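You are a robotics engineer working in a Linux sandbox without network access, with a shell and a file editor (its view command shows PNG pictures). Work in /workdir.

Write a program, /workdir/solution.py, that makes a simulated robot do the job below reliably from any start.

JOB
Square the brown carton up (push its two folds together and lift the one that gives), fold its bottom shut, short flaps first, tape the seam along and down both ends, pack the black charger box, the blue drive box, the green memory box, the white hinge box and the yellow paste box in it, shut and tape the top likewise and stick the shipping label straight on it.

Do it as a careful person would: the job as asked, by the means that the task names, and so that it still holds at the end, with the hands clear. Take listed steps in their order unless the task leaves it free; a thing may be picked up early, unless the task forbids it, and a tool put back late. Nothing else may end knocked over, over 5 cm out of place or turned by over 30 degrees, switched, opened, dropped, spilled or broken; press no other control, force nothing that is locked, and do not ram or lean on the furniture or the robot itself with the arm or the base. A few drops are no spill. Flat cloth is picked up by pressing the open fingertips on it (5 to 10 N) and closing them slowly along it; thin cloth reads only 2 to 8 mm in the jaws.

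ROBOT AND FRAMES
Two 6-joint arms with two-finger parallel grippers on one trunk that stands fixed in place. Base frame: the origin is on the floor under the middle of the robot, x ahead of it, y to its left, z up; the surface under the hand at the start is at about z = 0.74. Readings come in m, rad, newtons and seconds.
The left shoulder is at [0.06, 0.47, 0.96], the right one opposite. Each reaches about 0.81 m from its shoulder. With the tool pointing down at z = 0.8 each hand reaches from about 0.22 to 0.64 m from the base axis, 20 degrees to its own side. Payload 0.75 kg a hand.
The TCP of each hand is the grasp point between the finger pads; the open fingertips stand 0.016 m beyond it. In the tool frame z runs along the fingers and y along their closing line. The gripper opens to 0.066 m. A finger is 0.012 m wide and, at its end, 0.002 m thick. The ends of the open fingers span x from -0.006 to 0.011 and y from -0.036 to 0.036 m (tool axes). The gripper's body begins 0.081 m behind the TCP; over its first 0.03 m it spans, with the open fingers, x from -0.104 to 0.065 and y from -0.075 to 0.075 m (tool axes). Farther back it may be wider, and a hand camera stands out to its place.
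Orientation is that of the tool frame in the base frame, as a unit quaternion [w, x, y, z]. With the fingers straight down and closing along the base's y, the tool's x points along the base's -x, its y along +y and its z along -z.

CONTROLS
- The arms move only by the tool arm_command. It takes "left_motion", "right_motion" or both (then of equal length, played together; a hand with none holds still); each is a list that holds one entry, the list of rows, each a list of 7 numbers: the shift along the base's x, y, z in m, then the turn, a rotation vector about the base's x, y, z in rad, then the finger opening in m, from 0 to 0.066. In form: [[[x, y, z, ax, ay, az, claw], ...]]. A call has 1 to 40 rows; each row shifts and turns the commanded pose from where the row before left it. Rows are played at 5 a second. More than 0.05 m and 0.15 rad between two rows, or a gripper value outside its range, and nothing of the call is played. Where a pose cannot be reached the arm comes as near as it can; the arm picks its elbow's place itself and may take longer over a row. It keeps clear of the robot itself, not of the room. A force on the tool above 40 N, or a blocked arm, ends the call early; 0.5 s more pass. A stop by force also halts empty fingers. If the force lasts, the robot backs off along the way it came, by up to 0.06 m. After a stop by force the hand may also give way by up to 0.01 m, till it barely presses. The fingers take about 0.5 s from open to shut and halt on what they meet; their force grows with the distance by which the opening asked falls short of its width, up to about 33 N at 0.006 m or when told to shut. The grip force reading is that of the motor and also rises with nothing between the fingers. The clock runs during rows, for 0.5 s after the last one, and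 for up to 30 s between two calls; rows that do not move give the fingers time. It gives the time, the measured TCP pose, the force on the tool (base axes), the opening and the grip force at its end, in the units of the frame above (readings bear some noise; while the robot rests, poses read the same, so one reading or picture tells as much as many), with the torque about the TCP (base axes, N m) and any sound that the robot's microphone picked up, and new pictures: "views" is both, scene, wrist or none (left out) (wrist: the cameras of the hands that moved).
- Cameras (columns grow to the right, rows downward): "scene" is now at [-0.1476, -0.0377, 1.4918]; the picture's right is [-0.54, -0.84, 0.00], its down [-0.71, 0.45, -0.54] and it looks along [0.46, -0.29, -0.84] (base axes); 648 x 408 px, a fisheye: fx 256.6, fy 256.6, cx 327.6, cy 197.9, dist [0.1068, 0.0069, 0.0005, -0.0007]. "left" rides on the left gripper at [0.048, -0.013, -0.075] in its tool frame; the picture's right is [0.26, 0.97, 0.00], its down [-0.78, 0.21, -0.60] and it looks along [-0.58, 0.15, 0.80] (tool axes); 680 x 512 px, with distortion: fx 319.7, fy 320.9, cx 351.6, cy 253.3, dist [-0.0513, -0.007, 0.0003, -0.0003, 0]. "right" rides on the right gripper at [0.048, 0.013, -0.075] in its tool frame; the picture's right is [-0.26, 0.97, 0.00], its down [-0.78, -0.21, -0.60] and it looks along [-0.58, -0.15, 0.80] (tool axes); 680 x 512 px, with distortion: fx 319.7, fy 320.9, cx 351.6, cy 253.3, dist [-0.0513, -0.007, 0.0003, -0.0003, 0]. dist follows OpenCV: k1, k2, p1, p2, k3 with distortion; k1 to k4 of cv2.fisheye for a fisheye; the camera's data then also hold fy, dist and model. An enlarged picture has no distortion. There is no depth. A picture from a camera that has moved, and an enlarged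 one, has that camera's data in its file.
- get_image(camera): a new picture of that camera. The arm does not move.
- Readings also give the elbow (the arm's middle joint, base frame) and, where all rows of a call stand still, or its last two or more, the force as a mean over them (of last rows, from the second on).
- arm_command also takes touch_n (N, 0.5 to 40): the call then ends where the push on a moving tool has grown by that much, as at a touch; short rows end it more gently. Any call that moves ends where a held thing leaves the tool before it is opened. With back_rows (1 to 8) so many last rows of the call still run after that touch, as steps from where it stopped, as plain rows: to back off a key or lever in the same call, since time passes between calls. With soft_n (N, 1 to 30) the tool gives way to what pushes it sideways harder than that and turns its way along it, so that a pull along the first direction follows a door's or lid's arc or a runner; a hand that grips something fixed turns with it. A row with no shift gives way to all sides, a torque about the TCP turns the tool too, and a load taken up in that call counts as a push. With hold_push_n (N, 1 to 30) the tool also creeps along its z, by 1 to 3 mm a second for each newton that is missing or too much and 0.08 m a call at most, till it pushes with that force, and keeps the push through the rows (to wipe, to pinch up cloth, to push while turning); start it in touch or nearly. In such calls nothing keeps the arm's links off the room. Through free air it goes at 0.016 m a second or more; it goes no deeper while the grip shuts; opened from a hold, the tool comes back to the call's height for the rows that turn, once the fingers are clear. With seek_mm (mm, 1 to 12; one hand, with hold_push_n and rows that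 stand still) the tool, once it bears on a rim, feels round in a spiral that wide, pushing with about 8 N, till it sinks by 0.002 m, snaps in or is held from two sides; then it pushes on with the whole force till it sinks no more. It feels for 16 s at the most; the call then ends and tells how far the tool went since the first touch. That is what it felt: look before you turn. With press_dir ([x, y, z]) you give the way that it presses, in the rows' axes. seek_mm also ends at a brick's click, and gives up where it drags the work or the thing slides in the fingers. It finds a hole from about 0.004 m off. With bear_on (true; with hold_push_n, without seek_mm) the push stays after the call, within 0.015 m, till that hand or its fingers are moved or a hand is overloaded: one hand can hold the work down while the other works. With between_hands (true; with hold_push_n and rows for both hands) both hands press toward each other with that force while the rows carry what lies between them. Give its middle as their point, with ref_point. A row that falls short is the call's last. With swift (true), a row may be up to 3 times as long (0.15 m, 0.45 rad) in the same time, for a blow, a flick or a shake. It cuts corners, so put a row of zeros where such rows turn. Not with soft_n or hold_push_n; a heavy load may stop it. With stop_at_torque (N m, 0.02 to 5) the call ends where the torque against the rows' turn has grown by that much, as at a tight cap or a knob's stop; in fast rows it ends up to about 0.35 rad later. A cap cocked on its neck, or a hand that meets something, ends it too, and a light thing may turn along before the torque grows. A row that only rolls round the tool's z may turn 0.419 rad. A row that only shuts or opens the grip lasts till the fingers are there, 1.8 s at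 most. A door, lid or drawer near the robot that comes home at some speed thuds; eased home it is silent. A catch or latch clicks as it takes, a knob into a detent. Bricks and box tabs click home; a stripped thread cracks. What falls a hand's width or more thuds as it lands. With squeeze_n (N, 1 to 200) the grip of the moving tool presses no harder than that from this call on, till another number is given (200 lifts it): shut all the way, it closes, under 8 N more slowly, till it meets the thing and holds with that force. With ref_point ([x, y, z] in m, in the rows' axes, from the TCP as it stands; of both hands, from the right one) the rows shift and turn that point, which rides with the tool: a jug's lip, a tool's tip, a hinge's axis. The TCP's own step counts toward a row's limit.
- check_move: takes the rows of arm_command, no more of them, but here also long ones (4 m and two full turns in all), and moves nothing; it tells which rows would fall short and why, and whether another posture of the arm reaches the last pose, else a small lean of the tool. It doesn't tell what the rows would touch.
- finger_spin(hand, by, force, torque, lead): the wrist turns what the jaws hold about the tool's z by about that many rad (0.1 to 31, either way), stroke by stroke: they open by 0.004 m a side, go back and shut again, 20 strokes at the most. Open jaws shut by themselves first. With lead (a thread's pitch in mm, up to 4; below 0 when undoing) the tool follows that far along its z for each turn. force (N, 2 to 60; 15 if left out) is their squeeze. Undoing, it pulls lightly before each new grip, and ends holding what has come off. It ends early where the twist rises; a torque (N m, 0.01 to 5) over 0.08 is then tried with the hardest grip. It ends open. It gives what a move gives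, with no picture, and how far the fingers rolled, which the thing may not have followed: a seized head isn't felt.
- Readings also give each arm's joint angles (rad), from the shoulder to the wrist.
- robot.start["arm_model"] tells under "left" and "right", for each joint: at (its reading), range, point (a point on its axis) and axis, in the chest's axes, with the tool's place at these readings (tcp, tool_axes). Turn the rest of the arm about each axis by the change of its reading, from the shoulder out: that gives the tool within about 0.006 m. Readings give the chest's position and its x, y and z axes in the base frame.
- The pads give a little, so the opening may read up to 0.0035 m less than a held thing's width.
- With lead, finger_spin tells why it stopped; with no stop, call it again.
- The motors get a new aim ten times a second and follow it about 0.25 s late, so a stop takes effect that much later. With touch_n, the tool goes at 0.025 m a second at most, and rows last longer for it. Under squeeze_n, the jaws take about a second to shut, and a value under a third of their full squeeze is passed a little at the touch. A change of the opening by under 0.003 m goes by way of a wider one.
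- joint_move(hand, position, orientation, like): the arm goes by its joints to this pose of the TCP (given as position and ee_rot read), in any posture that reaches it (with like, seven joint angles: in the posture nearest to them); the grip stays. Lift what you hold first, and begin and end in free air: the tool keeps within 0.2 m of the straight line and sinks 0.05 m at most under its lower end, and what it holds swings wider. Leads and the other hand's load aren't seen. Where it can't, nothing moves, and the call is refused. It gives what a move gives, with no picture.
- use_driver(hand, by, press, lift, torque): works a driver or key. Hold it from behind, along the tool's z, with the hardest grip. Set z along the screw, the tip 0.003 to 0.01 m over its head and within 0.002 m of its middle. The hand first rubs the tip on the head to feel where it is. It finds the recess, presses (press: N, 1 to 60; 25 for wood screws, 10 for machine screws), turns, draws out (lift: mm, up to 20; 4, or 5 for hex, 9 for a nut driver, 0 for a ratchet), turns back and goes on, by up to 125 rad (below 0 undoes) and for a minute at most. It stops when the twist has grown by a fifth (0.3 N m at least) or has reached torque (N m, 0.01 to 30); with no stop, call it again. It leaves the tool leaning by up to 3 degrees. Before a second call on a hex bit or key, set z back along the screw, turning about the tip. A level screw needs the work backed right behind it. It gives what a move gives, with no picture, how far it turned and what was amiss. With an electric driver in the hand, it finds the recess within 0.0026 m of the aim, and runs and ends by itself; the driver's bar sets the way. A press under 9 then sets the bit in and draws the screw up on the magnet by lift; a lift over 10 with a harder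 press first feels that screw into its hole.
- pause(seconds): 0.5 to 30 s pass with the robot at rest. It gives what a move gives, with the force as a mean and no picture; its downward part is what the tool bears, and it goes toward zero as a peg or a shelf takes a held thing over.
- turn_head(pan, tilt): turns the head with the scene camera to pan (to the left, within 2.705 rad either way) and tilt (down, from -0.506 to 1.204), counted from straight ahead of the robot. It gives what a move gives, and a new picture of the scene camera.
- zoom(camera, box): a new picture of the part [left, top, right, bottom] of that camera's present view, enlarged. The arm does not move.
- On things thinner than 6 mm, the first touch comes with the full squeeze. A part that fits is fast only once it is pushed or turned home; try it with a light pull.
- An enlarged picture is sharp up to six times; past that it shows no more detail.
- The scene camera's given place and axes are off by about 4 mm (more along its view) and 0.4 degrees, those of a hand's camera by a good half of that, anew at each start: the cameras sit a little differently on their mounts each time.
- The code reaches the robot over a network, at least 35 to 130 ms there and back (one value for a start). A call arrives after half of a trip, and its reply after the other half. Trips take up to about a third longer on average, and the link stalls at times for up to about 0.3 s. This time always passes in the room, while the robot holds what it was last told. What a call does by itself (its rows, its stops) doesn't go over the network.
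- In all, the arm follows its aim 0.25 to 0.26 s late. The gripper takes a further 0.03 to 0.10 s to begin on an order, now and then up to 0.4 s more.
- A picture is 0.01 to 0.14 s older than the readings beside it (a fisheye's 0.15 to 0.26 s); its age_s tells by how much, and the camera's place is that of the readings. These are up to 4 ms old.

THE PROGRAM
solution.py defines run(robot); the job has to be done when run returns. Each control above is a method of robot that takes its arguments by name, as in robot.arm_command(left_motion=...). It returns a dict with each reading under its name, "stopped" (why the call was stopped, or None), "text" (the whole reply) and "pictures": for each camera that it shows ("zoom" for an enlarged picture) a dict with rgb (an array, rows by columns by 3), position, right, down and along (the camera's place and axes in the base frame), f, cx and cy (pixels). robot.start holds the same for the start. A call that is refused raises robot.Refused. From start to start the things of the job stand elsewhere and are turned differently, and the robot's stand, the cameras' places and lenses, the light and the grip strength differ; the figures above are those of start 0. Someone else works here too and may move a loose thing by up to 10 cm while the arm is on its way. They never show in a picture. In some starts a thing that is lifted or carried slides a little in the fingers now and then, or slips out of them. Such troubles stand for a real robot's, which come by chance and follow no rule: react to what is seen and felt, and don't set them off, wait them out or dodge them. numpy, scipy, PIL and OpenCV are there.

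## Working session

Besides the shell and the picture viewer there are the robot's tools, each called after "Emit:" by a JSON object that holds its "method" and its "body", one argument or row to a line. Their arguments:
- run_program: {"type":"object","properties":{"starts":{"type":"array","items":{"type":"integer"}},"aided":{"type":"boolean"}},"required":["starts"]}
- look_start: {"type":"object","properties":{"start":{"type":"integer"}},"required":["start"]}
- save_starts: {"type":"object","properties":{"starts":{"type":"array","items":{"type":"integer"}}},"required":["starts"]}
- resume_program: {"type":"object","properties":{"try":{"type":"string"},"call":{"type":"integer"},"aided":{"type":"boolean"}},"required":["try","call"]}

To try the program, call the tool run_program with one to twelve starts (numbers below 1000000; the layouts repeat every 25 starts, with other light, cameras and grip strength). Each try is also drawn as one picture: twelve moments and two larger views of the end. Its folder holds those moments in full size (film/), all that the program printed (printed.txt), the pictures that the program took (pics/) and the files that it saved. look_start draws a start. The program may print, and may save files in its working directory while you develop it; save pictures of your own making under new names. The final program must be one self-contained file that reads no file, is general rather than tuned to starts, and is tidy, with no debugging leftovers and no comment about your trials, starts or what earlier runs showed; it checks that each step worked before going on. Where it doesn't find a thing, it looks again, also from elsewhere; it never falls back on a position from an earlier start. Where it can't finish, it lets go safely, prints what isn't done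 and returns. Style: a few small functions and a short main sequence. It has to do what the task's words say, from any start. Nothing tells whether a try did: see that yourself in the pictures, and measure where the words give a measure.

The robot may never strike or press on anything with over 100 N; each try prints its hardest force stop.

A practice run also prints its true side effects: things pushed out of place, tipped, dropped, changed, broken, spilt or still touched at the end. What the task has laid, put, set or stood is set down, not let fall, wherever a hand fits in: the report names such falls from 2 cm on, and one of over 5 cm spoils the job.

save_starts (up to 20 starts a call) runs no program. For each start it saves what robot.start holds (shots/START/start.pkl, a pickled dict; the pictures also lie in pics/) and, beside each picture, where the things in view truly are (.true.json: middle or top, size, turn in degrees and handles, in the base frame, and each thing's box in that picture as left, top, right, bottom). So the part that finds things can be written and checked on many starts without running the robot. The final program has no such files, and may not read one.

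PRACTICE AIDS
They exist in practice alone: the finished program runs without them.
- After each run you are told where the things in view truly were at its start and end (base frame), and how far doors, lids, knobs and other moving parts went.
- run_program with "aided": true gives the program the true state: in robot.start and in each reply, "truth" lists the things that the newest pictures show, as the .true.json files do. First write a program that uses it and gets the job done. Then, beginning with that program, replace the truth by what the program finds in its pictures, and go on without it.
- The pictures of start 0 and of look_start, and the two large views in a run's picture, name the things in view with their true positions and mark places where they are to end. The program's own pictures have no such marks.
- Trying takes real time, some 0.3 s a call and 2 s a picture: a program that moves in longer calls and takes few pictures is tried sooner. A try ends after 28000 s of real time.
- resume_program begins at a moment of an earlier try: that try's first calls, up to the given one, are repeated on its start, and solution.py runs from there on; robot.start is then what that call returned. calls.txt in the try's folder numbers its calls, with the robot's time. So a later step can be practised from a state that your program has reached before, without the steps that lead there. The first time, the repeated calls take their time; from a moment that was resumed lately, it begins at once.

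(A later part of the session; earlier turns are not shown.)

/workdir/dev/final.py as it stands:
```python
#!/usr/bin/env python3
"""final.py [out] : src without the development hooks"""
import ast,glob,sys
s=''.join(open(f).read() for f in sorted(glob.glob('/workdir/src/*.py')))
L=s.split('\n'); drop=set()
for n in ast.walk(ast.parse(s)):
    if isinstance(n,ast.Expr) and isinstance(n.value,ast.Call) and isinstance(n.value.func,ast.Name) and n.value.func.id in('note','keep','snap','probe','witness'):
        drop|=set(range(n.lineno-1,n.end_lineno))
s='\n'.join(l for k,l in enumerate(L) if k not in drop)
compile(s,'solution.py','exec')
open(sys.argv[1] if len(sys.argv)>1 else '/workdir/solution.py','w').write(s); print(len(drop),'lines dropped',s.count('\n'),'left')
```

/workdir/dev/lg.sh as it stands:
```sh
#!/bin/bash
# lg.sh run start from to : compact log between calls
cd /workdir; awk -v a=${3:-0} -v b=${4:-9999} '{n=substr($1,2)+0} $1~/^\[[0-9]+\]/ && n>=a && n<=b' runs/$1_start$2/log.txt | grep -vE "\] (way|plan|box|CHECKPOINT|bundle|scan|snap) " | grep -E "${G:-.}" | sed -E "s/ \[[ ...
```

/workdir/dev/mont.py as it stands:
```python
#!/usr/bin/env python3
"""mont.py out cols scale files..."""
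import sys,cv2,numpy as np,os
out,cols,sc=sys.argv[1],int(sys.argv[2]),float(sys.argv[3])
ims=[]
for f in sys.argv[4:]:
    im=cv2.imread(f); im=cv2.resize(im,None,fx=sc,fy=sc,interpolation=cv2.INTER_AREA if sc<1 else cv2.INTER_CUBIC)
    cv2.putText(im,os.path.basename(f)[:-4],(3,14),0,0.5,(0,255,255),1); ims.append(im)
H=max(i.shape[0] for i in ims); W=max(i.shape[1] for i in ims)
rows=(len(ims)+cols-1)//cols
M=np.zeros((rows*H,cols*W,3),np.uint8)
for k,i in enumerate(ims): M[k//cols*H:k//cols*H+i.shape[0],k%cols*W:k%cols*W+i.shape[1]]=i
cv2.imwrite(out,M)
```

```bash
cd /workdir && cp tmp/solution_079.py solution.py; dev/lg.sh 090 114 124 165 | head -42; grep astray runs/090_start114/log.txt; python3 dev/mont.py tmp/a.png 5 0.55 $(ls runs/090_start114/pics/*zoom.png | sed -n '1,3p;5p;$p')
```

```text
[124] t272 R p[.315 -.427 .757] e[-2 1 -1] F[-1 0 2] w60.1 
[125] t274 R p[.315 -.428 .757] e[-2 1 -1] F[-1 -2 2] w19.3 {squeeze_n: 200}
[126] t280 R p[.462 -.413 1.045] e[1 1 2] F[0 0 -6] w18.6 
[128] t287 R p[.336 -.473 .763] e[4 -2 3] F[0 0 1] w15.4 
[129] t288 R p[.332 -.473 .76 ] e[0 -2 0] F[2 1 -1] w45.3 {squeeze_n: 200}
[130] t290 R p[.333 -.474 .881] e[1 -3 1] F[0 0 -2] w45.3 
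[131] t298 R p[.345 -.504 1.116] e[0 -2 0] F[0 0 -2] w66.0 
[133] SEE tape rh .27 .56 moved 78 28 0 1.4 err ?
[133] TROUBLE the tape gun does not lie where it belongs
[134] SEE tape h .14 .51 moved 0 -0 0 .2 err ?
[135] t309 R p[.413 -.443 .859] e[-1 0 1] F[0 0 2] w45.1 
[136] SEE tape h .13 .50 moved -1 -0 0 .1 err -1 -2 0 .6
[137] t312 R p[.41 -.442 .758] e[-3 1 0] F[0 0 1] w45.1 
[138] t315 R p[.41 -.443 .757] e[-3 1 -1] F[0 0 3] w20.7 {squeeze_n: 22}
[139] t318 R p[.411 -.441 .98 ] e[-2 2 2] F[-1 0 -7] w19.4 
[140] t320 R p[.411 -.442 .981] e[-2 2 3] F[2 0 -5] w19.1 {squeeze_n: 200}
[141] t321 R p[.442 -.422 .947] e[-3 -1 -1] F[-3 0 -5] w19.1 
[142] t326 R p[.396 -.447 .764] e[4 -2 4] F[0 -1 2] w18.7 
[143] t327 R p[.392 -.447 .761] e[1 -2 1] F[1 0 2] w45.1 {squeeze_n: 200}
[144] t328 R p[.391 -.448 .88 ] e[-1 -3 0] F[-1 0 -3] w45.1 
[145] t337 R p[.345 -.502 1.118] e[0 0 1] F[0 0 -2] w65.9 
[146] SEE tape h .14 .50 moved 5 -0 0 .8 err ?
[147] astray
[147] astray [ 0.011 -0.015  0.     0.     0.     0.242]
```

View /workdir/tmp/a.png

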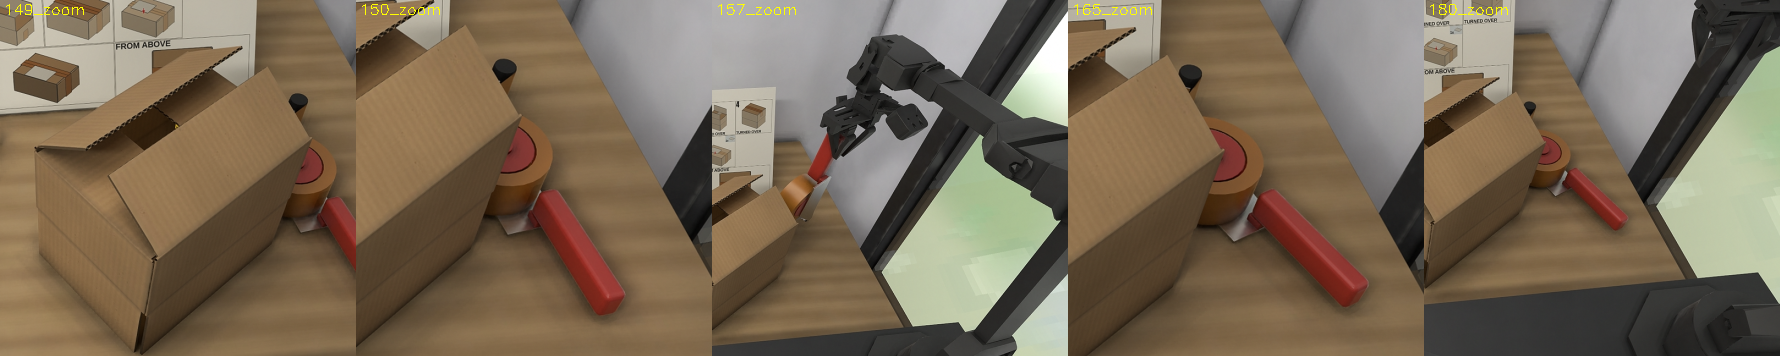

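```bash
cd /workdir && python3 dev/final.py && python3 dev/lint.py solution.py | grep -v "unused local"; diff tmp/solution_079.py solution.py; cp solution.py tmp/solution_091.py; rm -rf tmp/src_091; cp -r src tmp/src_091
```

```text
24 lines dropped 2560 left
unused ['run']
1272c1272
<         best = sight_box(views, name, thing) if name in BOXES else sight(views, thing, 0.6)
---
>         best = sight_box(views, name, thing) if name in BOXES else sight(views, thing, np.pi if name == "tape gun" else 0.6)
1343c1343
<     """Note how the gun sits in the hand: it can turn on the pads, twist between them by some play, and hardly shift."""
---
>     """Note how the gun sits in the hand, where it twists between the pads by some play; go on only if it has not slipped."""
1350,1351c1350,1352
<         loose = [Gun.look.fit(views, gun(raised * DEG), [0.006, 0.001, 0.006, DEG, 4 * DEG, 4 * DEG], 0.002, GUN_HOLD)
<                  for raised in (0, 12, 24, 34, 42)]
---
>         slipped = [gun(raised * DEG) for raised in (0, 12, 24, 34, 42)] + [gun(0) @ pose(out * X) for out in np.arange(1, 8) * 0.012]
>         loose = [Gun.look.fit(views, frame, [0.006, 0.001, 0.006, DEG, 4 * DEG, 4 * DEG], 0.002, inverse(frame) @ arm.pose)
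>                  for frame in slipped]
1356a1358,1359
>     if best.share <= 0.22 or arm.hold[0, 3] < GUN_HOLD[0, 3] - 0.02:
>         raise Failed("the tape gun has slid in the fingers")
2121c2124
<     """The gun's head is set on the table, which turns it level between the fingers."""
---
>     """The gun's head is set on the table, which turns it level between the fingers. Held farther back, it hangs steeper."""
2123a2127
>     hanging = DROOP + 5 * max(0, GUN_HOLD[0, 3] - arm.hold[0, 3] - 0.005)
2127c2131
<                    for droop, grip in zip(np.linspace(DROOP, 0, 7), grips)]
---
>                    for droop, grip in zip(np.linspace(hanging, 0, 7), grips)]
```

Emit:
{"method": "run_program", "body": {
  "starts": [164,189,148,166,169,153,159,157,160,161,167,168]
}}

```text
start 164: the program ran to its end; ended at 1291 s after 595 calls; force stops 0; side effects: none; picture: runs/091_start164/film.png
truly, at the start (base frame, m): brown carton middle [0.34, -0.037, 0.742], turned -83.0 degrees; black charger box middle [0.239, 0.226, 0.758], turned -118.0 degrees; brown carton inside top [0.295, -0.043, 0.833], turned -83.0 degrees; blue drive box middle [0.342, 0.178, 0.751], turned 110.0 degrees; green memory box middle [0.642, 0.194, 0.749], turned -142.0 degrees; white hinge box middle [0.581, 0.049, 0.754], turned -47.0 degrees; yellow paste box middle [0.583, -0.236, 0.751], turned 111.0 degrees; shipping label middle [0.447, 0.189, 0.815], turned -99.0 degrees; label feeder middle [0.469, 0.186, 0.777], turned -99.0 degrees; brown carton left bottom flap middle [0.244, -0.019, 0.749], turned to 0.0 degrees (shut 90.0, open 0.0); brown carton front bottom flap middle [0.244, -0.049, 0.742], turned to 0.0 degrees (shut 90.0, open 0.0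); brown carton left wall middle [0.336, -0.007, 0.749], turned to 2.0 degrees (shut 90.0, open 0.0); lithium cell middle [0.372, 0.393, 0.755], turned -90.0 degrees; brown carton left top flap middle [0.427, 0.005, 0.749], turned to 0.0 degrees (shut 90.0, open 0.0); lithium cell middle [0.41, 0.393, 0.755], turned -90.0 degrees; lithium cell middle [0.334, 0.393, 0.755], turned -90.0 degrees
truly, at the end (base frame, m): brown carton middle [0.472, -0.117, 0.792], turned -46.0 degrees; shipping label middle [0.38, -0.2, 0.845], turned -136.0 degrees; lithium cell middle [0.334, 0.477, 0.755], turned -90.0 degrees; lithium cell middle [0.372, 0.477, 0.755], turned 90.0 degrees; lithium cell middle [0.296, 0.477, 0.755], turned -90.0 degrees; lithium cell middle [0.41, 0.477, 0.755], turned 90.0 degrees; lithium cell middle [0.334, 0.393, 0.755], turned -90.0 degrees; lithium cell middle [0.448, 0.477, 0.755], turned -90.0 degrees; lithium cell middle [0.372, 0.393, 0.755], turned -90.0 degrees; lithium cell middle [0.296, 0.393, 0.755], turned 90.0 degrees; cell cradle middle [0.37, 0.435, 0.744], turned -90.0 degrees; lithium cell middle [0.41, 0.393, 0.755], turned -90.0 degrees; red tape gun middle [0.454, -0.411, 0.769], turned 25.0 degrees; brown carton back top flap middle [0.374, -0.215, 0.843], turned to 90.0 degrees (shut 90.0, open 0.0); brown carton right top flap middle [0.459, -0.237, 0.839], turned to 90.0 degrees (shut 90.0, open 0.0); brown carton back wall middle [0.341, -0.246, 0.792], turned to 90.7 degrees (shut 90.0, open 0.0)
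truly, parts that move: brown carton left bottom flap turns from 90 (shut) to 0 (open) degrees: 0 at the start, 0 to 147.2 on the way, 89.7 at the end; brown carton front bottom flap turns from 90 (shut) to 0 (open) degrees: 0 at the start, 0 to 90.3 on the way, 90 at the end; brown carton left wall turns from 90 (shut) to 0 (open) degrees: 2 at the start, 2 to 135 on the way, 89.3 at the end; brown carton left top flap turns from 90 (shut) to 0 (open) degrees: 0 at the start, 0 to 142.5 on the way, 90 at the end; brown carton back wall turns from 90 (shut) to 0 (open) degrees: 178 at the start, 45 to 178 on the way, 90.7 at the end; brown carton back bottom flap turns from 90 (shut) to 0 (open) degrees: 0 at the start, 0 to 90.3 on the way, 90 at the end; brown carton back top flap turns from 90 (shut) to 0 (open) degrees: 0 at the start, -0.8 to 90.3 on the way, 90 at the end; brown carton front top flap turns from 90 (shut) to 0 (open) degrees: 0 at the start, -1 to 90.3 on the way, 90.2 at the end
Trying again, as the tape gun has slid in the fingers.
The carton is packed, taped and labelled.

start 189: the program ran to its end; ended at 1180 s after 530 calls; force stops 0; side effects: none; picture: runs/091_start189/film.png
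truly, at the start (base frame, m): brown carton middle [0.34, -0.037, 0.742], turned -83.0 degrees; black charger box middle [0.239, 0.226, 0.758], turned -118.0 degrees; brown carton inside top [0.295, -0.042, 0.833], turned -83.0 degrees; blue drive box middle [0.342, 0.178, 0.751], turned 110.0 degrees; green memory box middle [0.642, 0.194, 0.749], turned -142.0 degrees; white hinge box middle [0.581, 0.049, 0.754], turned -47.0 degrees; yellow paste box middle [0.583, -0.236, 0.751], turned 111.0 degrees; shipping label middle [0.447, 0.19, 0.815], turned -99.0 degrees; label feeder middle [0.469, 0.186, 0.777], turned -99.0 degrees; brown carton left bottom flap middle [0.244, -0.019, 0.749], turned to 0.0 degrees (shut 90.0, open 0.0); brown carton front bottom flap middle [0.244, -0.049, 0.742], turned to 0.0 degrees (shut 90.0, open 0.0); brown carton left wall middle [0.336, -0.007, 0.749], turned to 2.0 degrees (shut 90.0, open 0.0); brown carton left top flap middle [0.427, 0.005, 0.749], turned to 0.0 degrees (shut 90.0, open 0.0); brown carton back bottom flap middle [0.267, -0.227, 0.752], turned to 0.0 degrees (shut 90.0, open 0.0); lithium cell middle [0.371, 0.393, 0.755], turned -90.0 degrees; lithium cell middle [0.409, 0.393, 0.755], turned -90.0 degrees
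truly, at the end (base frame, m): brown carton middle [0.467, -0.134, 0.792], turned -48.0 degrees; shipping label middle [0.37, -0.215, 0.845], turned -137.0 degrees; lithium cell middle [0.333, 0.477, 0.755], turned -90.0 degrees; lithium cell middle [0.371, 0.477, 0.755], turned 90.0 degrees; lithium cell middle [0.295, 0.477, 0.755], turned -90.0 degrees; lithium cell middle [0.409, 0.477, 0.755], turned 90.0 degrees; lithium cell middle [0.333, 0.393, 0.755], turned -90.0 degrees; lithium cell middle [0.447, 0.477, 0.755], turned -90.0 degrees; lithium cell middle [0.371, 0.393, 0.755], turned -90.0 degrees; lithium cell middle [0.295, 0.393, 0.755], turned 90.0 degrees; cell cradle middle [0.37, 0.435, 0.744], turned -90.0 degrees; lithium cell middle [0.409, 0.393, 0.755], turned -90.0 degrees; red tape gun middle [0.449, -0.405, 0.769], turned 23.0 degrees; brown carton right top flap middle [0.449, -0.252, 0.839], turned to 90.0 degrees (shut 90.0, open 0.0); brown carton back top flap middle [0.365, -0.227, 0.843], turned to 90.1 degrees (shut 90.0, open 0.0); brown carton back wall middle [0.331, -0.257, 0.792], turned to 90.7 degrees (shut 90.0, open 0.0)
truly, parts that move: brown carton left bottom flap turns from 90 (shut) to 0 (open) degrees: 0 at the start, 0 to 146.9 on the way, 89.7 at the end; brown carton front bottom flap turns from 90 (shut) to 0 (open) degrees: 0 at the start, 0 to 90.3 on the way, 90 at the end; brown carton left wall turns from 90 (shut) to 0 (open) degrees: 2 at the start, 2 to 135 on the way, 89.3 at the end; brown carton left top flap turns from 90 (shut) to 0 (open) degrees: 0 at the start, 0 to 142.5 on the way, 90 at the end; brown carton back bottom flap turns from 90 (shut) to 0 (open) degrees: 0 at the start, 0 to 90.3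 on the way, 90 at the end; brown carton back wall turns from 90 (shut) to 0 (open) degrees: 178 at the start, 45 to 178 on the way, 90.7 at the end; brown carton back top flap turns from 90 (shut) to 0 (open) degrees: 0 at the start, 0 to 90.3 on the way, 90.1 at the end; brown carton front top flap turns from 90 (shut) to 0 (open) degrees: 0 at the start, -0.4 to 90.3 on the way, 90.2 at the end
The carton is packed, taped and labelled.

start 148: the program ran to its end; ended at 669 s after 320 calls; force stops 0; side effects: none; picture: runs/091_start148/film.png
truly, at the start (base frame, m): brown carton middle [0.364, -0.16, 0.742], turned -95.0 degrees; black charger box middle [0.238, 0.144, 0.758], turned -127.0 degrees; brown carton inside top [0.32, -0.156, 0.833], turned -95.0 degrees; blue drive box middle [0.342, 0.096, 0.751], turned 79.0 degrees; green memory box middle [0.603, 0.118, 0.749], turned 49.0 degrees; white hinge box middle [0.567, -0.11, 0.754], turned 73.0 degrees; yellow paste box middle [0.584, -0.251, 0.751], turned -76.0 degrees; shipping label middle [0.438, 0.084, 0.815], turned -86.0 degrees; label feeder middle [0.461, 0.086, 0.777], turned -86.0 degrees; brown carton back wall middle [0.348, -0.339, 0.752], turned to 178.0 degrees (shut 90.0, open 0.0); brown carton back top flap middle [0.444, -0.348, 0.752], turned to 0.0 degrees (shut 90.0, open 0.0); brown carton left wall middle [0.367, -0.13, 0.749], turned to 2.0 degrees (shut 90.0, open 0.0); brown carton back bottom flap middle [0.252, -0.331, 0.752], turned to 0.0 degrees (shut 90.0, open 0.0); brown carton front top flap middle [0.46, -0.168, 0.742], turned to 0.0 degrees (shut 90.0, open 0.0); brown carton left top flap middle [0.459, -0.138, 0.749], turned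 to 0.0 degrees (shut 90.0, open 0.0); lithium cell middle [0.334, 0.293, 0.755], turned -90.0 degrees
truly, at the end (base frame, m): brown carton middle [0.393, -0.34, 0.792], turned -92.0 degrees; black charger box middle [0.299, 0.175, 0.758], turned -126.0 degrees; brown carton inside top [0.302, -0.338, 0.748], turned -92.0 degrees; blue drive box middle [0.312, -0.422, 0.758], turned 8.0 degrees; green memory box middle [0.291, 0.086, 0.771], turned 68.0 degrees; white hinge box middle [0.567, -0.11, 0.754], turned 73.0 degrees; yellow paste box middle [0.584, -0.251, 0.751], turned -76.0 degrees; shipping label middle [0.438, 0.084, 0.815], turned -86.0 degrees; brown carton right top flap middle [0.298, -0.463, 0.885], turned to -0.0 degrees (shut 90.0, open 0.0); brown carton front top flap middle [0.393, -0.34, 0.889], turned to 0.5 degrees (shut 90.0, open 0.0); brown carton back top flap middle [0.21, -0.342, 0.889], turned to 0.5 degrees (shut 90.0, open 0.0); brown carton right wall middle [0.298, -0.463, 0.792], turned to 87.9 degrees (shut 90.0, open 0.0); brown carton left top flap middle [0.305, -0.219, 0.885], turned to -0.0 degrees (shut 90.0, open 0.0); red tape gun middle [0.442, -0.539, 0.769], turned 3.0 degrees; lithium cell middle [0.334, 0.377, 0.755], turned -90.0 degrees; lithium cell middle [0.372, 0.377, 0.755], turned 90.0 degrees
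truly, parts that move: brown carton back wall turns from 90 (shut) to 0 (open) degrees: 178 at the start, 45 to 178 on the way, 92.1 at the end; brown carton back top flap turns from 90 (shut) to 0 (open) degrees: 0 at the start, 0 to 0.5 on the way, 0.5 at the end; brown carton left wall turns from 90 (shut) to 0 (open) degrees: 2 at the start, 2 to 135 on the way, 87.9 at the end; brown carton back bottom flap turns from 90 (shut) to 0 (open) degrees: 0 at the start, -0.4 to 90.4 on the way, 90.2 at the end; brown carton front top flap turns from 90 (shut) to 0 (open) degrees: 0 at the start, -2.3 to 0.6 on the way, 0.5 at the end; brown carton left top flap turns from 90 (shut) to 0 (open) degrees: 0 at the start, 0 to 0 on the way, -0 at the end; brown carton front bottom flap turns from 90 (shut) to 0 (open) degrees: 0 at the start, 0 to 90.4 on the way, 90.1 at the end; brown carton left bottom flap turns from 90 (shut) to 0 (open) degrees: 0 at the start, 0 to 147.7 on the way, 89.9 at the end
Trying again, as the green memory box is no longer where it was.
Trying again, as the green memory box is no longer where it was.
Trying again, as the green memory box is no longer where it was.
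Stopped, as the green memory box is no longer where it was. Not done: pack the green memory box, push the green memory box to its end, pack the black charger box, pack the white hinge box, pack the yellow paste box, slide it out, fold the top short flaps, fold the top long flaps, tape the top, stick the label on, rub the label on.

start 166: the program ran to its end; ended at 1389 s after 729 calls; force stops 0; side effects: none; picture: runs/091_start166/film.png
truly, at the start (base frame, m): black charger box middle [0.322, 0.075, 0.758], turned -122.0 degrees; brown carton inside top [0.317, -0.239, 0.833], turned -99.0 degrees; blue drive box middle [0.387, -0.027, 0.751], turned 177.0 degrees; green memory box middle [0.559, -0.071, 0.749], turned -81.0 degrees; white hinge box middle [0.601, -0.21, 0.754], turned -5.0 degrees; yellow paste box middle [0.592, -0.327, 0.751], turned 106.0 degrees; shipping label middle [0.532, 0.056, 0.815], turned -90.0 degrees; grey pack shell middle [0.268, 0.49, 0.746], turned -90.0 degrees; brown carton back top flap middle [0.426, -0.439, 0.752], turned to 0.0 degrees (shut 90.0, open 0.0); brown carton back wall middle [0.331, -0.424, 0.752], turned to 178.0 degrees (shut 90.0, open 0.0); brown carton front top flap middle [0.456, -0.262, 0.742], turned to 0.0 degrees (shut 90.0, open 0.0); brown carton left top flap middle [0.457, -0.231, 0.749], turned to 0.0 degrees (shut 90.0, open 0.0); brown carton left wall middle [0.366, -0.216, 0.749], turned to 2.0 degrees (shut 90.0, open 0.0); leaflet middle [0.674, 0.39, 0.873], turned -90.0 degrees; brown carton back bottom flap middle [0.236, -0.408, 0.752], turned to 0.0 degrees (shut 90.0, open 0.0); lithium cell middle [0.41, 0.277, 0.755], turned 90.0 degrees
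truly, at the end (base frame, m): brown carton middle [0.486, -0.166, 0.792], turned -59.0 degrees; shipping label middle [0.372, -0.225, 0.845], turned -149.0 degrees; brown carton right top flap middle [0.446, -0.279, 0.839], turned to 90.0 degrees (shut 90.0, open 0.0); red tape gun middle [0.379, -0.628, 0.769], turned 14.0 degrees; brown carton back top flap middle [0.368, -0.238, 0.843], turned to 89.9 degrees (shut 90.0, open 0.0); grey pack shell middle [0.268, 0.49, 0.746], turned -90.0 degrees; brown carton right wall middle [0.47, -0.318, 0.792], turned to 89.3 degrees (shut 90.0, open 0.0); brown carton back wall middle [0.329, -0.261, 0.792], turned to 90.7 degrees (shut 90.0, open 0.0); lithium cell middle [0.334, 0.277, 0.755], turned -90.0 degrees; lithium cell middle [0.372, 0.277, 0.755], turned 90.0 degrees; brown carton front top flap middle [0.446, -0.189, 0.843], turned to 90.2 degrees (shut 90.0, open 0.0); lithium cell middle [0.296, 0.277, 0.755], turned -90.0 degrees; lithium cell middle [0.41, 0.277, 0.755], turned 90.0 degrees; lithium cell middle [0.448, 0.277, 0.755], turned -90.0 degrees; brown carton left top flap middle [0.369, -0.148, 0.839], turned to 90.0 degrees (shut 90.0, open 0.0); leaflet middle [0.674, 0.39, 0.873], turned -90.0 degrees
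truly, parts that move: brown carton back top flap turns from 90 (shut) to 0 (open) degrees: 0 at the start, -0.4 to 90.3 on the way, 89.9 at the end; brown carton back wall turns from 90 (shut) to 0 (open) degrees: 178 at the start, 45 to 178 on the way, 90.7 at the end; brown carton front top flap turns from 90 (shut) to 0 (open) degrees: 0 at the start, -0.7 to 90.3 on the way, 90.2 at the end; brown carton left top flap turns from 90 (shut) to 0 (open) degrees: 0 at the start, 0 to 142.5 on the way, 90 at the end; brown carton left wall turns from 90 (shut) to 0 (open) degrees: 2 at the start, 2 to 135 on the way, 89.3 at the end; brown carton back bottom flap turns from 90 (shut) to 0 (open) degrees: 0 at the start, -1.5 to 90.4 on the way, 90 at the end; brown carton front bottom flap turns from 90 (shut) to 0 (open) degrees: 0 at the start, -1.5 to 90.3 on the way, 90 at the end; brown carton left bottom flap turns from 90 (shut) to 0 (open) degrees: 0 at the start, -1.1 to 150 on the way, 89.7 at the end
Trying again, as the tape gun has slid in the fingers.
Trying again, as the tape gun has slid in the fingers.
Trying again, as the white hinge box is no longer where it was.
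The carton is packed, taped and labelled.

start 169: the program ran to its end; ended at 786 s after 369 calls; force stops 0; side effects: none; picture: runs/091_start169/film.png
truly, at the start (base frame, m): black charger box middle [0.313, 0.214, 0.758], turned -87.0 degrees; brown carton inside top [0.415, -0.025, 0.833], turned -90.0 degrees; blue drive box middle [0.425, 0.274, 0.751], turned 50.0 degrees; green memory box middle [0.642, 0.118, 0.749], turned -72.0 degrees; white hinge box middle [0.668, -0.095, 0.754], turned 164.0 degrees; yellow paste box middle [0.648, -0.287, 0.751], turned -82.0 degrees; shipping label middle [0.558, 0.25, 0.815], turned -90.0 degrees; grey pack shell middle [0.368, 0.69, 0.746], turned -90.0 degrees; brown carton back bottom flap middle [0.364, -0.205, 0.752], turned to 0.0 degrees (shut 90.0, open 0.0); brown carton front bottom flap middle [0.364, -0.025, 0.742], turned to 0.0 degrees (shut 90.0, open 0.0); brown carton left bottom flap middle [0.368, 0.005, 0.749], turned to 0.0 degrees (shut 90.0, open 0.0); brown carton back wall middle [0.46, -0.205, 0.752], turned to 178.0 degrees (shut 90.0, open 0.0); brown carton left wall middle [0.46, 0.005, 0.749], turned to 2.0 degrees (shut 90.0, open 0.0); brown carton back top flap middle [0.556, -0.205, 0.752], turned to 0.0 degrees (shut 90.0, open 0.0); lithium cell middle [0.395, 0.477, 0.755], turned -90.0 degrees; brown carton front top flap middle [0.556, -0.025, 0.742], turned to 0.0 degrees (shut 90.0, open 0.0)
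truly, at the end (base frame, m): brown carton middle [0.45, -0.284, 0.792], turned -92.0 degrees; black charger box middle [0.366, -0.284, 0.762], turned 178.0 degrees; brown carton inside top [0.359, -0.28, 0.748], turned -92.0 degrees; blue drive box middle [0.376, -0.371, 0.758], turned 6.0 degrees; green memory box middle [0.378, -0.193, 0.757], turned 168.0 degrees; white hinge box middle [0.642, -0.005, 0.754], turned 147.0 degrees; yellow paste box middle [0.648, -0.287, 0.751], turned -82.0 degrees; shipping label middle [0.558, 0.25, 0.815], turned -90.0 degrees; brown carton right top flap middle [0.354, -0.405, 0.885], turned to 0.0 degrees (shut 90.0, open 0.0); brown carton back top flap middle [0.267, -0.282, 0.889], turned to 0.6 degrees (shut 90.0, open 0.0); brown carton front top flap middle [0.45, -0.284, 0.889], turned to 0.5 degrees (shut 90.0, open 0.0); brown carton right wall middle [0.353, -0.405, 0.792], turned to 87.9 degrees (shut 90.0, open 0.0); lithium cell middle [0.395, 0.477, 0.755], turned -90.0 degrees; lithium cell middle [0.433, 0.477, 0.755], turned -90.0 degrees; red tape gun middle [0.462, -0.466, 0.769], turned 20.0 degrees; lithium cell middle [0.395, 0.393, 0.755], turned 90.0 degrees
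truly, parts that move: brown carton back bottom flap turns from 90 (shut) to 0 (open) degrees: 0 at the start, -1.5 to 90.3 on the way, 90.1 at the end; brown carton front bottom flap turns from 90 (shut) to 0 (open) degrees: 0 at the start, -0.9 to 90.3 on the way, 90.1 at the end; brown carton left bottom flap turns from 90 (shut) to 0 (open) degrees: 0 at the start, 0 to 147.5 on the way, 89.8 at the end; brown carton back wall turns from 90 (shut) to 0 (open) degrees: 178 at the start, 45 to 178 on the way, 92.1 at the end; brown carton left wall turns from 90 (shut) to 0 (open) degrees: 2 at the start, 2 to 90.1 on the way, 87.9 at the end; brown carton back top flap turns from 90 (shut) to 0 (open) degrees: 0 at the start, 0 to 1.1 on the way, 0.6 at the end; brown carton front top flap turns from 90 (shut) to 0 (open) degrees: 0 at the start, -1.8 to 0.7 on the way, 0.5 at the end; brown carton left top flap turns from 90 (shut) to 0 (open) degrees: 0 at the start, 0 to 0.1 on the way, 0 at the end
Trying again, as the carton does not stand square.
Trying again, as the white hinge box cannot be got hold of.
Trying again, as the white hinge box cannot be got hold of.
Trying again, as the white hinge box cannot be got hold of.
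Stopped, as the white hinge box cannot be got hold of. Not done: pack the white hinge box, pack the yellow paste box, slide it out, fold the top short flaps, fold the top long flaps, tape the top, stick the label on, rub the label on.

start 153: the program ran to its end; ended at 1119 s after 519 calls; force stops 0; side effects: none; picture: runs/091_start153/film.png
truly, at the start (base frame, m): brown carton middle [0.41, -0.175, 0.742], turned -90.0 degrees; black charger box middle [0.295, 0.09, 0.758], turned -87.0 degrees; brown carton inside top [0.365, -0.175, 0.833], turned -90.0 degrees; blue drive box middle [0.393, 0.057, 0.751], turned -57.0 degrees; green memory box middle [0.622, -0.089, 0.749], turned 118.0 degrees; white hinge box middle [0.608, -0.21, 0.754], turned -93.0 degrees; yellow paste box middle [0.625, -0.383, 0.751], turned 74.0 degrees; shipping label middle [0.508, 0.1, 0.815], turned -90.0 degrees; brown carton back wall middle [0.41, -0.355, 0.752], turned to 178.0 degrees (shut 90.0, open 0.0); brown carton back top flap middle [0.506, -0.355, 0.752], turned to 0.0 degrees (shut 90.0, open 0.0); brown carton back bottom flap middle [0.314, -0.355, 0.752], turned to 0.0 degrees (shut 90.0, open 0.0); brown carton left wall middle [0.41, -0.145, 0.749], turned to 2.0 degrees (shut 90.0, open 0.0); brown carton front top flap middle [0.506, -0.175, 0.742], turned to 0.0 degrees (shut 90.0, open 0.0); label feeder middle [0.531, 0.1, 0.777], turned -90.0 degrees; brown carton front bottom flap middle [0.314, -0.175, 0.742], turned to 0.0 degrees (shut 90.0, open 0.0); brown carton left top flap middle [0.502, -0.145, 0.749], turned to 0.0 degrees (shut 90.0, open 0.0)
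truly, at the end (base frame, m): brown carton middle [0.485, -0.168, 0.792], turned -58.0 degrees; shipping label middle [0.375, -0.23, 0.845], turned -147.0 degrees; brown carton right top flap middle [0.447, -0.282, 0.839], turned to 90.0 degrees (shut 90.0, open 0.0); brown carton back top flap middle [0.368, -0.242, 0.843], turned to 90.1 degrees (shut 90.0, open 0.0); grey pack shell middle [0.318, 0.54, 0.746], turned -90.0 degrees; red tape gun middle [0.407, -0.621, 0.769], turned 10.0 degrees; brown carton right wall middle [0.471, -0.321, 0.792], turned to 89.3 degrees (shut 90.0, open 0.0); brown carton back wall middle [0.33, -0.266, 0.792], turned to 90.7 degrees (shut 90.0, open 0.0); lithium cell middle [0.346, 0.327, 0.755], turned -90.0 degrees; lithium cell middle [0.384, 0.327, 0.755], turned -90.0 degrees; lithium cell middle [0.422, 0.327, 0.755], turned 90.0 degrees; lithium cell middle [0.46, 0.327, 0.755], turned 90.0 degrees; brown carton front top flap middle [0.446, -0.192, 0.843], turned to 90.2 degrees (shut 90.0, open 0.0); lithium cell middle [0.498, 0.327, 0.755], turned -90.0 degrees; cell cradle middle [0.42, 0.285, 0.744], turned -90.0 degrees; lithium cell middle [0.346, 0.243, 0.755], turned 90.0 degrees
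truly, parts that move: brown carton back wall turns from 90 (shut) to 0 (open) degrees: 178 at the start, 45 to 178 on the way, 90.7 at the end; brown carton back top flap turns from 90 (shut) to 0 (open) degrees: 0 at the start, -0.3 to 90.3 on the way, 90.1 at the end; brown carton back bottom flap turns from 90 (shut) to 0 (open) degrees: 0 at the start, -0.3 to 90.3 on the way, 90 at the end; brown carton left wall turns from 90 (shut) to 0 (open) degrees: 2 at the start, 2 to 90.7 on the way, 89.3 at the end; brown carton front top flap turns from 90 (shut) to 0 (open) degrees: 0 at the start, -1.7 to 90.3 on the way, 90.2 at the end; brown carton front bottom flap turns from 90 (shut) to 0 (open) degrees: 0 at the start, 0 to 90.3 on the way, 90 at the end; brown carton left top flap turns from 90 (shut) to 0 (open) degrees: 0 at the start, 0 to 142.5 on the way, 90 at the end; brown carton left bottom flap turns from 90 (shut) to 0 (open) degrees: 0 at the start, 0 to 148.2 on the way, 89.7 at the end
The carton is packed, taped and labelled.

start 159: the program ran to its end; ended at 1506 s after 722 calls; force stops 1, the hardest at 40 N; side effects: none; picture: runs/091_start159/film.png
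truly, at the start (base frame, m): black charger box middle [0.345, 0.09, 0.758], turned -87.0 degrees; brown carton inside top [0.415, -0.175, 0.833], turned -90.0 degrees; blue drive box middle [0.449, 0.065, 0.751], turned 59.0 degrees; green memory box middle [0.662, -0.12, 0.749], turned -103.0 degrees; white hinge box middle [0.693, -0.239, 0.754], turned -9.0 degrees; yellow paste box middle [0.678, -0.386, 0.751], turned -164.0 degrees; shipping label middle [0.558, 0.1, 0.815], turned -90.0 degrees; brown carton back bottom flap middle [0.364, -0.355, 0.752], turned to 0.0 degrees (shut 90.0, open 0.0); brown carton back wall middle [0.46, -0.355, 0.752], turned to 178.0 degrees (shut 90.0, open 0.0); brown carton front bottom flap middle [0.364, -0.175, 0.742], turned to 0.0 degrees (shut 90.0, open 0.0); brown carton left bottom flap middle [0.368, -0.145, 0.749], turned to 0.0 degrees (shut 90.0, open 0.0); brown carton left wall middle [0.46, -0.145, 0.749], turned to 2.0 degrees (shut 90.0, open 0.0); brown carton back top flap middle [0.556, -0.355, 0.752], turned to 0.0 degrees (shut 90.0, open 0.0); lithium cell middle [0.396, 0.243, 0.755], turned 90.0 degrees; brown carton front top flap middle [0.556, -0.175, 0.742], turned to 0.0 degrees (shut 90.0, open 0.0); lithium cell middle [0.434, 0.243, 0.755], turned -90.0 degrees
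truly, at the end (base frame, m): brown carton middle [0.486, -0.165, 0.792], turned -58.0 degrees; shipping label middle [0.375, -0.228, 0.845], turned -147.0 degrees; brown carton right top flap middle [0.449, -0.28, 0.839], turned to 90.0 degrees (shut 90.0, open 0.0); grey pack shell middle [0.368, 0.54, 0.746], turned -90.0 degrees; brown carton back top flap middle [0.37, -0.24, 0.843], turned to 90.0 degrees (shut 90.0, open 0.0); red tape gun middle [0.459, -0.622, 0.769], turned 9.0 degrees; brown carton right wall middle [0.473, -0.318, 0.792], turned to 89.3 degrees (shut 90.0, open 0.0); brown carton back wall middle [0.331, -0.265, 0.792], turned to 90.7 degrees (shut 90.0, open 0.0); lithium cell middle [0.396, 0.327, 0.755], turned -90.0 degrees; lithium cell middle [0.434, 0.327, 0.755], turned -90.0 degrees; lithium cell middle [0.472, 0.327, 0.755], turned 90.0 degrees; brown carton front top flap middle [0.447, -0.19, 0.843], turned to 90.2 degrees (shut 90.0, open 0.0); lithium cell middle [0.51, 0.327, 0.755], turned 90.0 degrees; brown carton left top flap middle [0.368, -0.15, 0.839], turned to 90.0 degrees (shut 90.0, open 0.0); lithium cell middle [0.396, 0.243, 0.755], turned 90.0 degrees; cell cradle middle [0.47, 0.285, 0.744], turned -90.0 degrees
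truly, parts that move: brown carton back bottom flap turns from 90 (shut) to 0 (open) degrees: 0 at the start, 0 to 90.3 on the way, 90 at the end; brown carton back wall turns from 90 (shut) to 0 (open) degrees: 178 at the start, 45 to 178 on the way, 90.7 at the end; brown carton front bottom flap turns from 90 (shut) to 0 (open) degrees: 0 at the start, 0 to 90.3 on the way, 90 at the end; brown carton left bottom flap turns from 90 (shut) to 0 (open) degrees: 0 at the start, 0 to 150.2 on the way, 89.7 at the end; brown carton left wall turns from 90 (shut) to 0 (open) degrees: 2 at the start, 2 to 135 on the way, 89.3 at the end; brown carton back top flap turns from 90 (shut) to 0 (open) degrees: 0 at the start, 0 to 90.3 on the way, 90 at the end; brown carton front top flap turns from 90 (shut) to 0 (open) degrees: 0 at the start, -0.3 to 90.3 on the way, 90.2 at the end; brown carton left top flap turns from 90 (shut) to 0 (open) degrees: 0 at the start, 0 to 142.5 on the way, 90 at the end
Trying again, as the tape gun has slid in the fingers.
Trying again, as the carton did not come along.
Trying again, as the black charger box is not between the fingers.
Trying again, as the black charger box does not come within reach.
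The carton is packed, taped and labelled.

start 157: the program ran to its end; ended at 1092 s after 514 calls; force stops 0; side effects: none; picture: runs/091_start157/film.png
truly, at the start (base frame, m): black charger box middle [0.354, 0.182, 0.758], turned 69.0 degrees; brown carton inside top [0.405, -0.015, 0.833], turned -99.0 degrees; blue drive box middle [0.47, 0.235, 0.751], turned -80.0 degrees; green memory box middle [0.662, 0.121, 0.749], turned 34.0 degrees; white hinge box middle [0.667, -0.113, 0.754], turned -136.0 degrees; yellow paste box middle [0.657, -0.286, 0.751], turned 121.0 degrees; shipping label middle [0.558, 0.25, 0.815], turned -90.0 degrees; grey pack shell middle [0.368, 0.69, 0.746], turned -90.0 degrees; brown carton back bottom flap middle [0.327, -0.185, 0.752], turned to 0.0 degrees (shut 90.0, open 0.0); brown carton back wall middle [0.423, -0.199, 0.752], turned to 178.0 degrees (shut 90.0, open 0.0); brown carton front bottom flap middle [0.354, -0.007, 0.742], turned to 0.0 degrees (shut 90.0, open 0.0); brown carton left bottom flap middle [0.362, 0.022, 0.749], turned to 0.0 degrees (shut 90.0, open 0.0); brown carton back top flap middle [0.518, -0.214, 0.752], turned to 0.0 degrees (shut 90.0, open 0.0); brown carton left wall middle [0.454, 0.008, 0.749], turned to 2.0 degrees (shut 90.0, open 0.0); lithium cell middle [0.396, 0.477, 0.755], turned -90.0 degrees; lithium cell middle [0.434, 0.477, 0.755], turned -90.0 degrees
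truly, at the end (base frame, m): brown carton middle [0.483, -0.171, 0.792], turned -60.0 degrees; shipping label middle [0.373, -0.23, 0.845], turned -149.0 degrees; brown carton right top flap middle [0.441, -0.283, 0.839], turned to 90.0 degrees (shut 90.0, open 0.0); lithium cell middle [0.396, 0.477, 0.755], turned -90.0 degrees; lithium cell middle [0.434, 0.477, 0.755], turned -90.0 degrees; brown carton back top flap middle [0.364, -0.24, 0.843], turned to 90.0 degrees (shut 90.0, open 0.0); lithium cell middle [0.396, 0.393, 0.755], turned 90.0 degrees; lithium cell middle [0.472, 0.477, 0.755], turned 90.0 degrees; lithium cell middle [0.434, 0.393, 0.755], turned -90.0 degrees; brown carton right wall middle [0.464, -0.323, 0.792], turned to 89.3 degrees (shut 90.0, open 0.0); lithium cell middle [0.472, 0.393, 0.755], turned -90.0 degrees; red tape gun middle [0.506, -0.48, 0.769], turned 22.0 degrees; lithium cell middle [0.51, 0.477, 0.755], turned 90.0 degrees; cell cradle middle [0.47, 0.435, 0.744], turned -90.0 degrees; brown carton back wall middle [0.324, -0.263, 0.792], turned to 90.7 degrees (shut 90.0, open 0.0); lithium cell middle [0.51, 0.393, 0.755], turned -90.0 degrees
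truly, parts that move: brown carton back bottom flap turns from 90 (shut) to 0 (open) degrees: 0 at the start, 0 to 90.3 on the way, 90 at the end; brown carton back wall turns from 90 (shut) to 0 (open) degrees: 178 at the start, 45 to 178 on the way, 90.7 at the end; brown carton front bottom flap turns from 90 (shut) to 0 (open) degrees: 0 at the start, 0 to 90.3 on the way, 90 at the end; brown carton left bottom flap turns from 90 (shut) to 0 (open) degrees: 0 at the start, 0 to 148.4 on the way, 89.7 at the end; brown carton back top flap turns from 90 (shut) to 0 (open) degrees: 0 at the start, 0 to 90.3 on the way, 90 at the end; brown carton left wall turns from 90 (shut) to 0 (open) degrees: 2 at the start, 2 to 90.5 on the way, 89.3 at the end; brown carton right wall turns from 90 (shut) to 0 (open) degrees: 2 at the start, 2 to 135 on the way, 89.3 at the end; brown carton right bottom flap turns from 90 (shut) to 0 (open) degrees: -0 at the start, -0 to 153.2 on the way, 89.7 at the end
The carton is packed, taped and labelled.

start 160: the program ran to its end; ended at 1166 s after 526 calls; force stops 0; side effects: sp label is still touched; picture: runs/091_start160/film.png
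truly, at the start (base frame, m): black charger box middle [0.338, 0.028, 0.758], turned 109.0 degrees; brown carton inside top [0.364, -0.193, 0.833], turned -71.0 degrees; blue drive box middle [0.443, 0.101, 0.751], turned -69.0 degrees; green memory box middle [0.644, -0.105, 0.749], turned 169.0 degrees; white hinge box middle [0.676, -0.231, 0.754], turned -145.0 degrees; yellow paste box middle [0.652, -0.353, 0.751], turned -69.0 degrees; shipping label middle [0.561, 0.036, 0.815], turned -85.0 degrees; grey pack shell middle [0.368, 0.54, 0.746], turned -90.0 degrees; brown carton back bottom flap middle [0.374, -0.38, 0.752], turned to 0.0 degrees (shut 90.0, open 0.0); brown carton back wall middle [0.465, -0.349, 0.752], turned to 178.0 degrees (shut 90.0, open 0.0); brown carton front bottom flap middle [0.315, -0.21, 0.742], turned to 0.0 degrees (shut 90.0, open 0.0); brown carton left bottom flap middle [0.309, -0.18, 0.749], turned to 0.0 degrees (shut 90.0, open 0.0); brown carton left wall middle [0.396, -0.15, 0.749], turned to 2.0 degrees (shut 90.0, open 0.0); brown carton back top flap middle [0.556, -0.317, 0.752], turned to 0.0 degrees (shut 90.0, open 0.0); brown carton front top flap middle [0.497, -0.147, 0.742], turned to 0.0 degrees (shut 90.0, open 0.0); brown carton left top flap middle [0.484, -0.12, 0.749], turned to 0.0 degrees (shut 90.0, open 0.0)
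truly, at the end (base frame, m): brown carton middle [0.495, -0.167, 0.792], turned -59.0 degrees; shipping label middle [0.346, 0.521, 1.058], turned -166.0 degrees; brown carton right top flap middle [0.455, -0.281, 0.839], turned to 90.0 degrees (shut 90.0, open 0.0); grey pack shell middle [0.368, 0.54, 0.746], turned -90.0 degrees; brown carton back top flap middle [0.377, -0.24, 0.843], turned to 90.1 degrees (shut 90.0, open 0.0); brown carton right wall middle [0.479, -0.32, 0.792], turned to 89.3 degrees (shut 90.0, open 0.0); brown carton back wall middle [0.338, -0.263, 0.792], turned to 90.7 degrees (shut 90.0, open 0.0); lithium cell middle [0.396, 0.327, 0.755], turned -90.0 degrees; lithium cell middle [0.434, 0.327, 0.755], turned -90.0 degrees; red tape gun middle [0.538, -0.558, 0.769], turned 11.0 degrees; lithium cell middle [0.472, 0.327, 0.755], turned 90.0 degrees; brown carton front top flap middle [0.456, -0.191, 0.843], turned to 90.3 degrees (shut 90.0, open 0.0); lithium cell middle [0.51, 0.327, 0.755], turned 90.0 degrees; lithium cell middle [0.396, 0.243, 0.755], turned 90.0 degrees; cell cradle middle [0.47, 0.285, 0.744], turned -90.0 degrees; lithium cell middle [0.548, 0.327, 0.755], turned -90.0 degrees
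truly, parts that move: brown carton back bottom flap turns from 90 (shut) to 0 (open) degrees: 0 at the start, 0 to 90.3 on the way, 90 at the end; brown carton back wall turns from 90 (shut) to 0 (open) degrees: 178 at the start, 45 to 178 on the way, 90.7 at the end; brown carton front bottom flap turns from 90 (shut) to 0 (open) degrees: 0 at the start, 0 to 90.3 on the way, 90 at the end; brown carton left bottom flap turns from 90 (shut) to 0 (open) degrees: 0 at the start, 0 to 145.9 on the way, 89.8 at the end; brown carton left wall turns from 90 (shut) to 0 (open) degrees: 2 at the start, 2 to 135 on the way, 89.3 at the end; brown carton back top flap turns from 90 (shut) to 0 (open) degrees: 0 at the start, 0 to 90.3 on the way, 90.1 at the end; brown carton front top flap turns from 90 (shut) to 0 (open) degrees: 0 at the start, -1.9 to 90.3 on the way, 90.3 at the end; brown carton left top flap turns from 90 (shut) to 0 (open) degrees: 0 at the start, 0 to 142.5 on the way, 90 at the end
Trying again, as the left arm cannot get at its work.
Trying again, as the left arm cannot get at its work.
Trying again, as the left arm cannot get at its work.
Stopped, as the left arm cannot get at its work. Not done: stick the label on, rub the label on.

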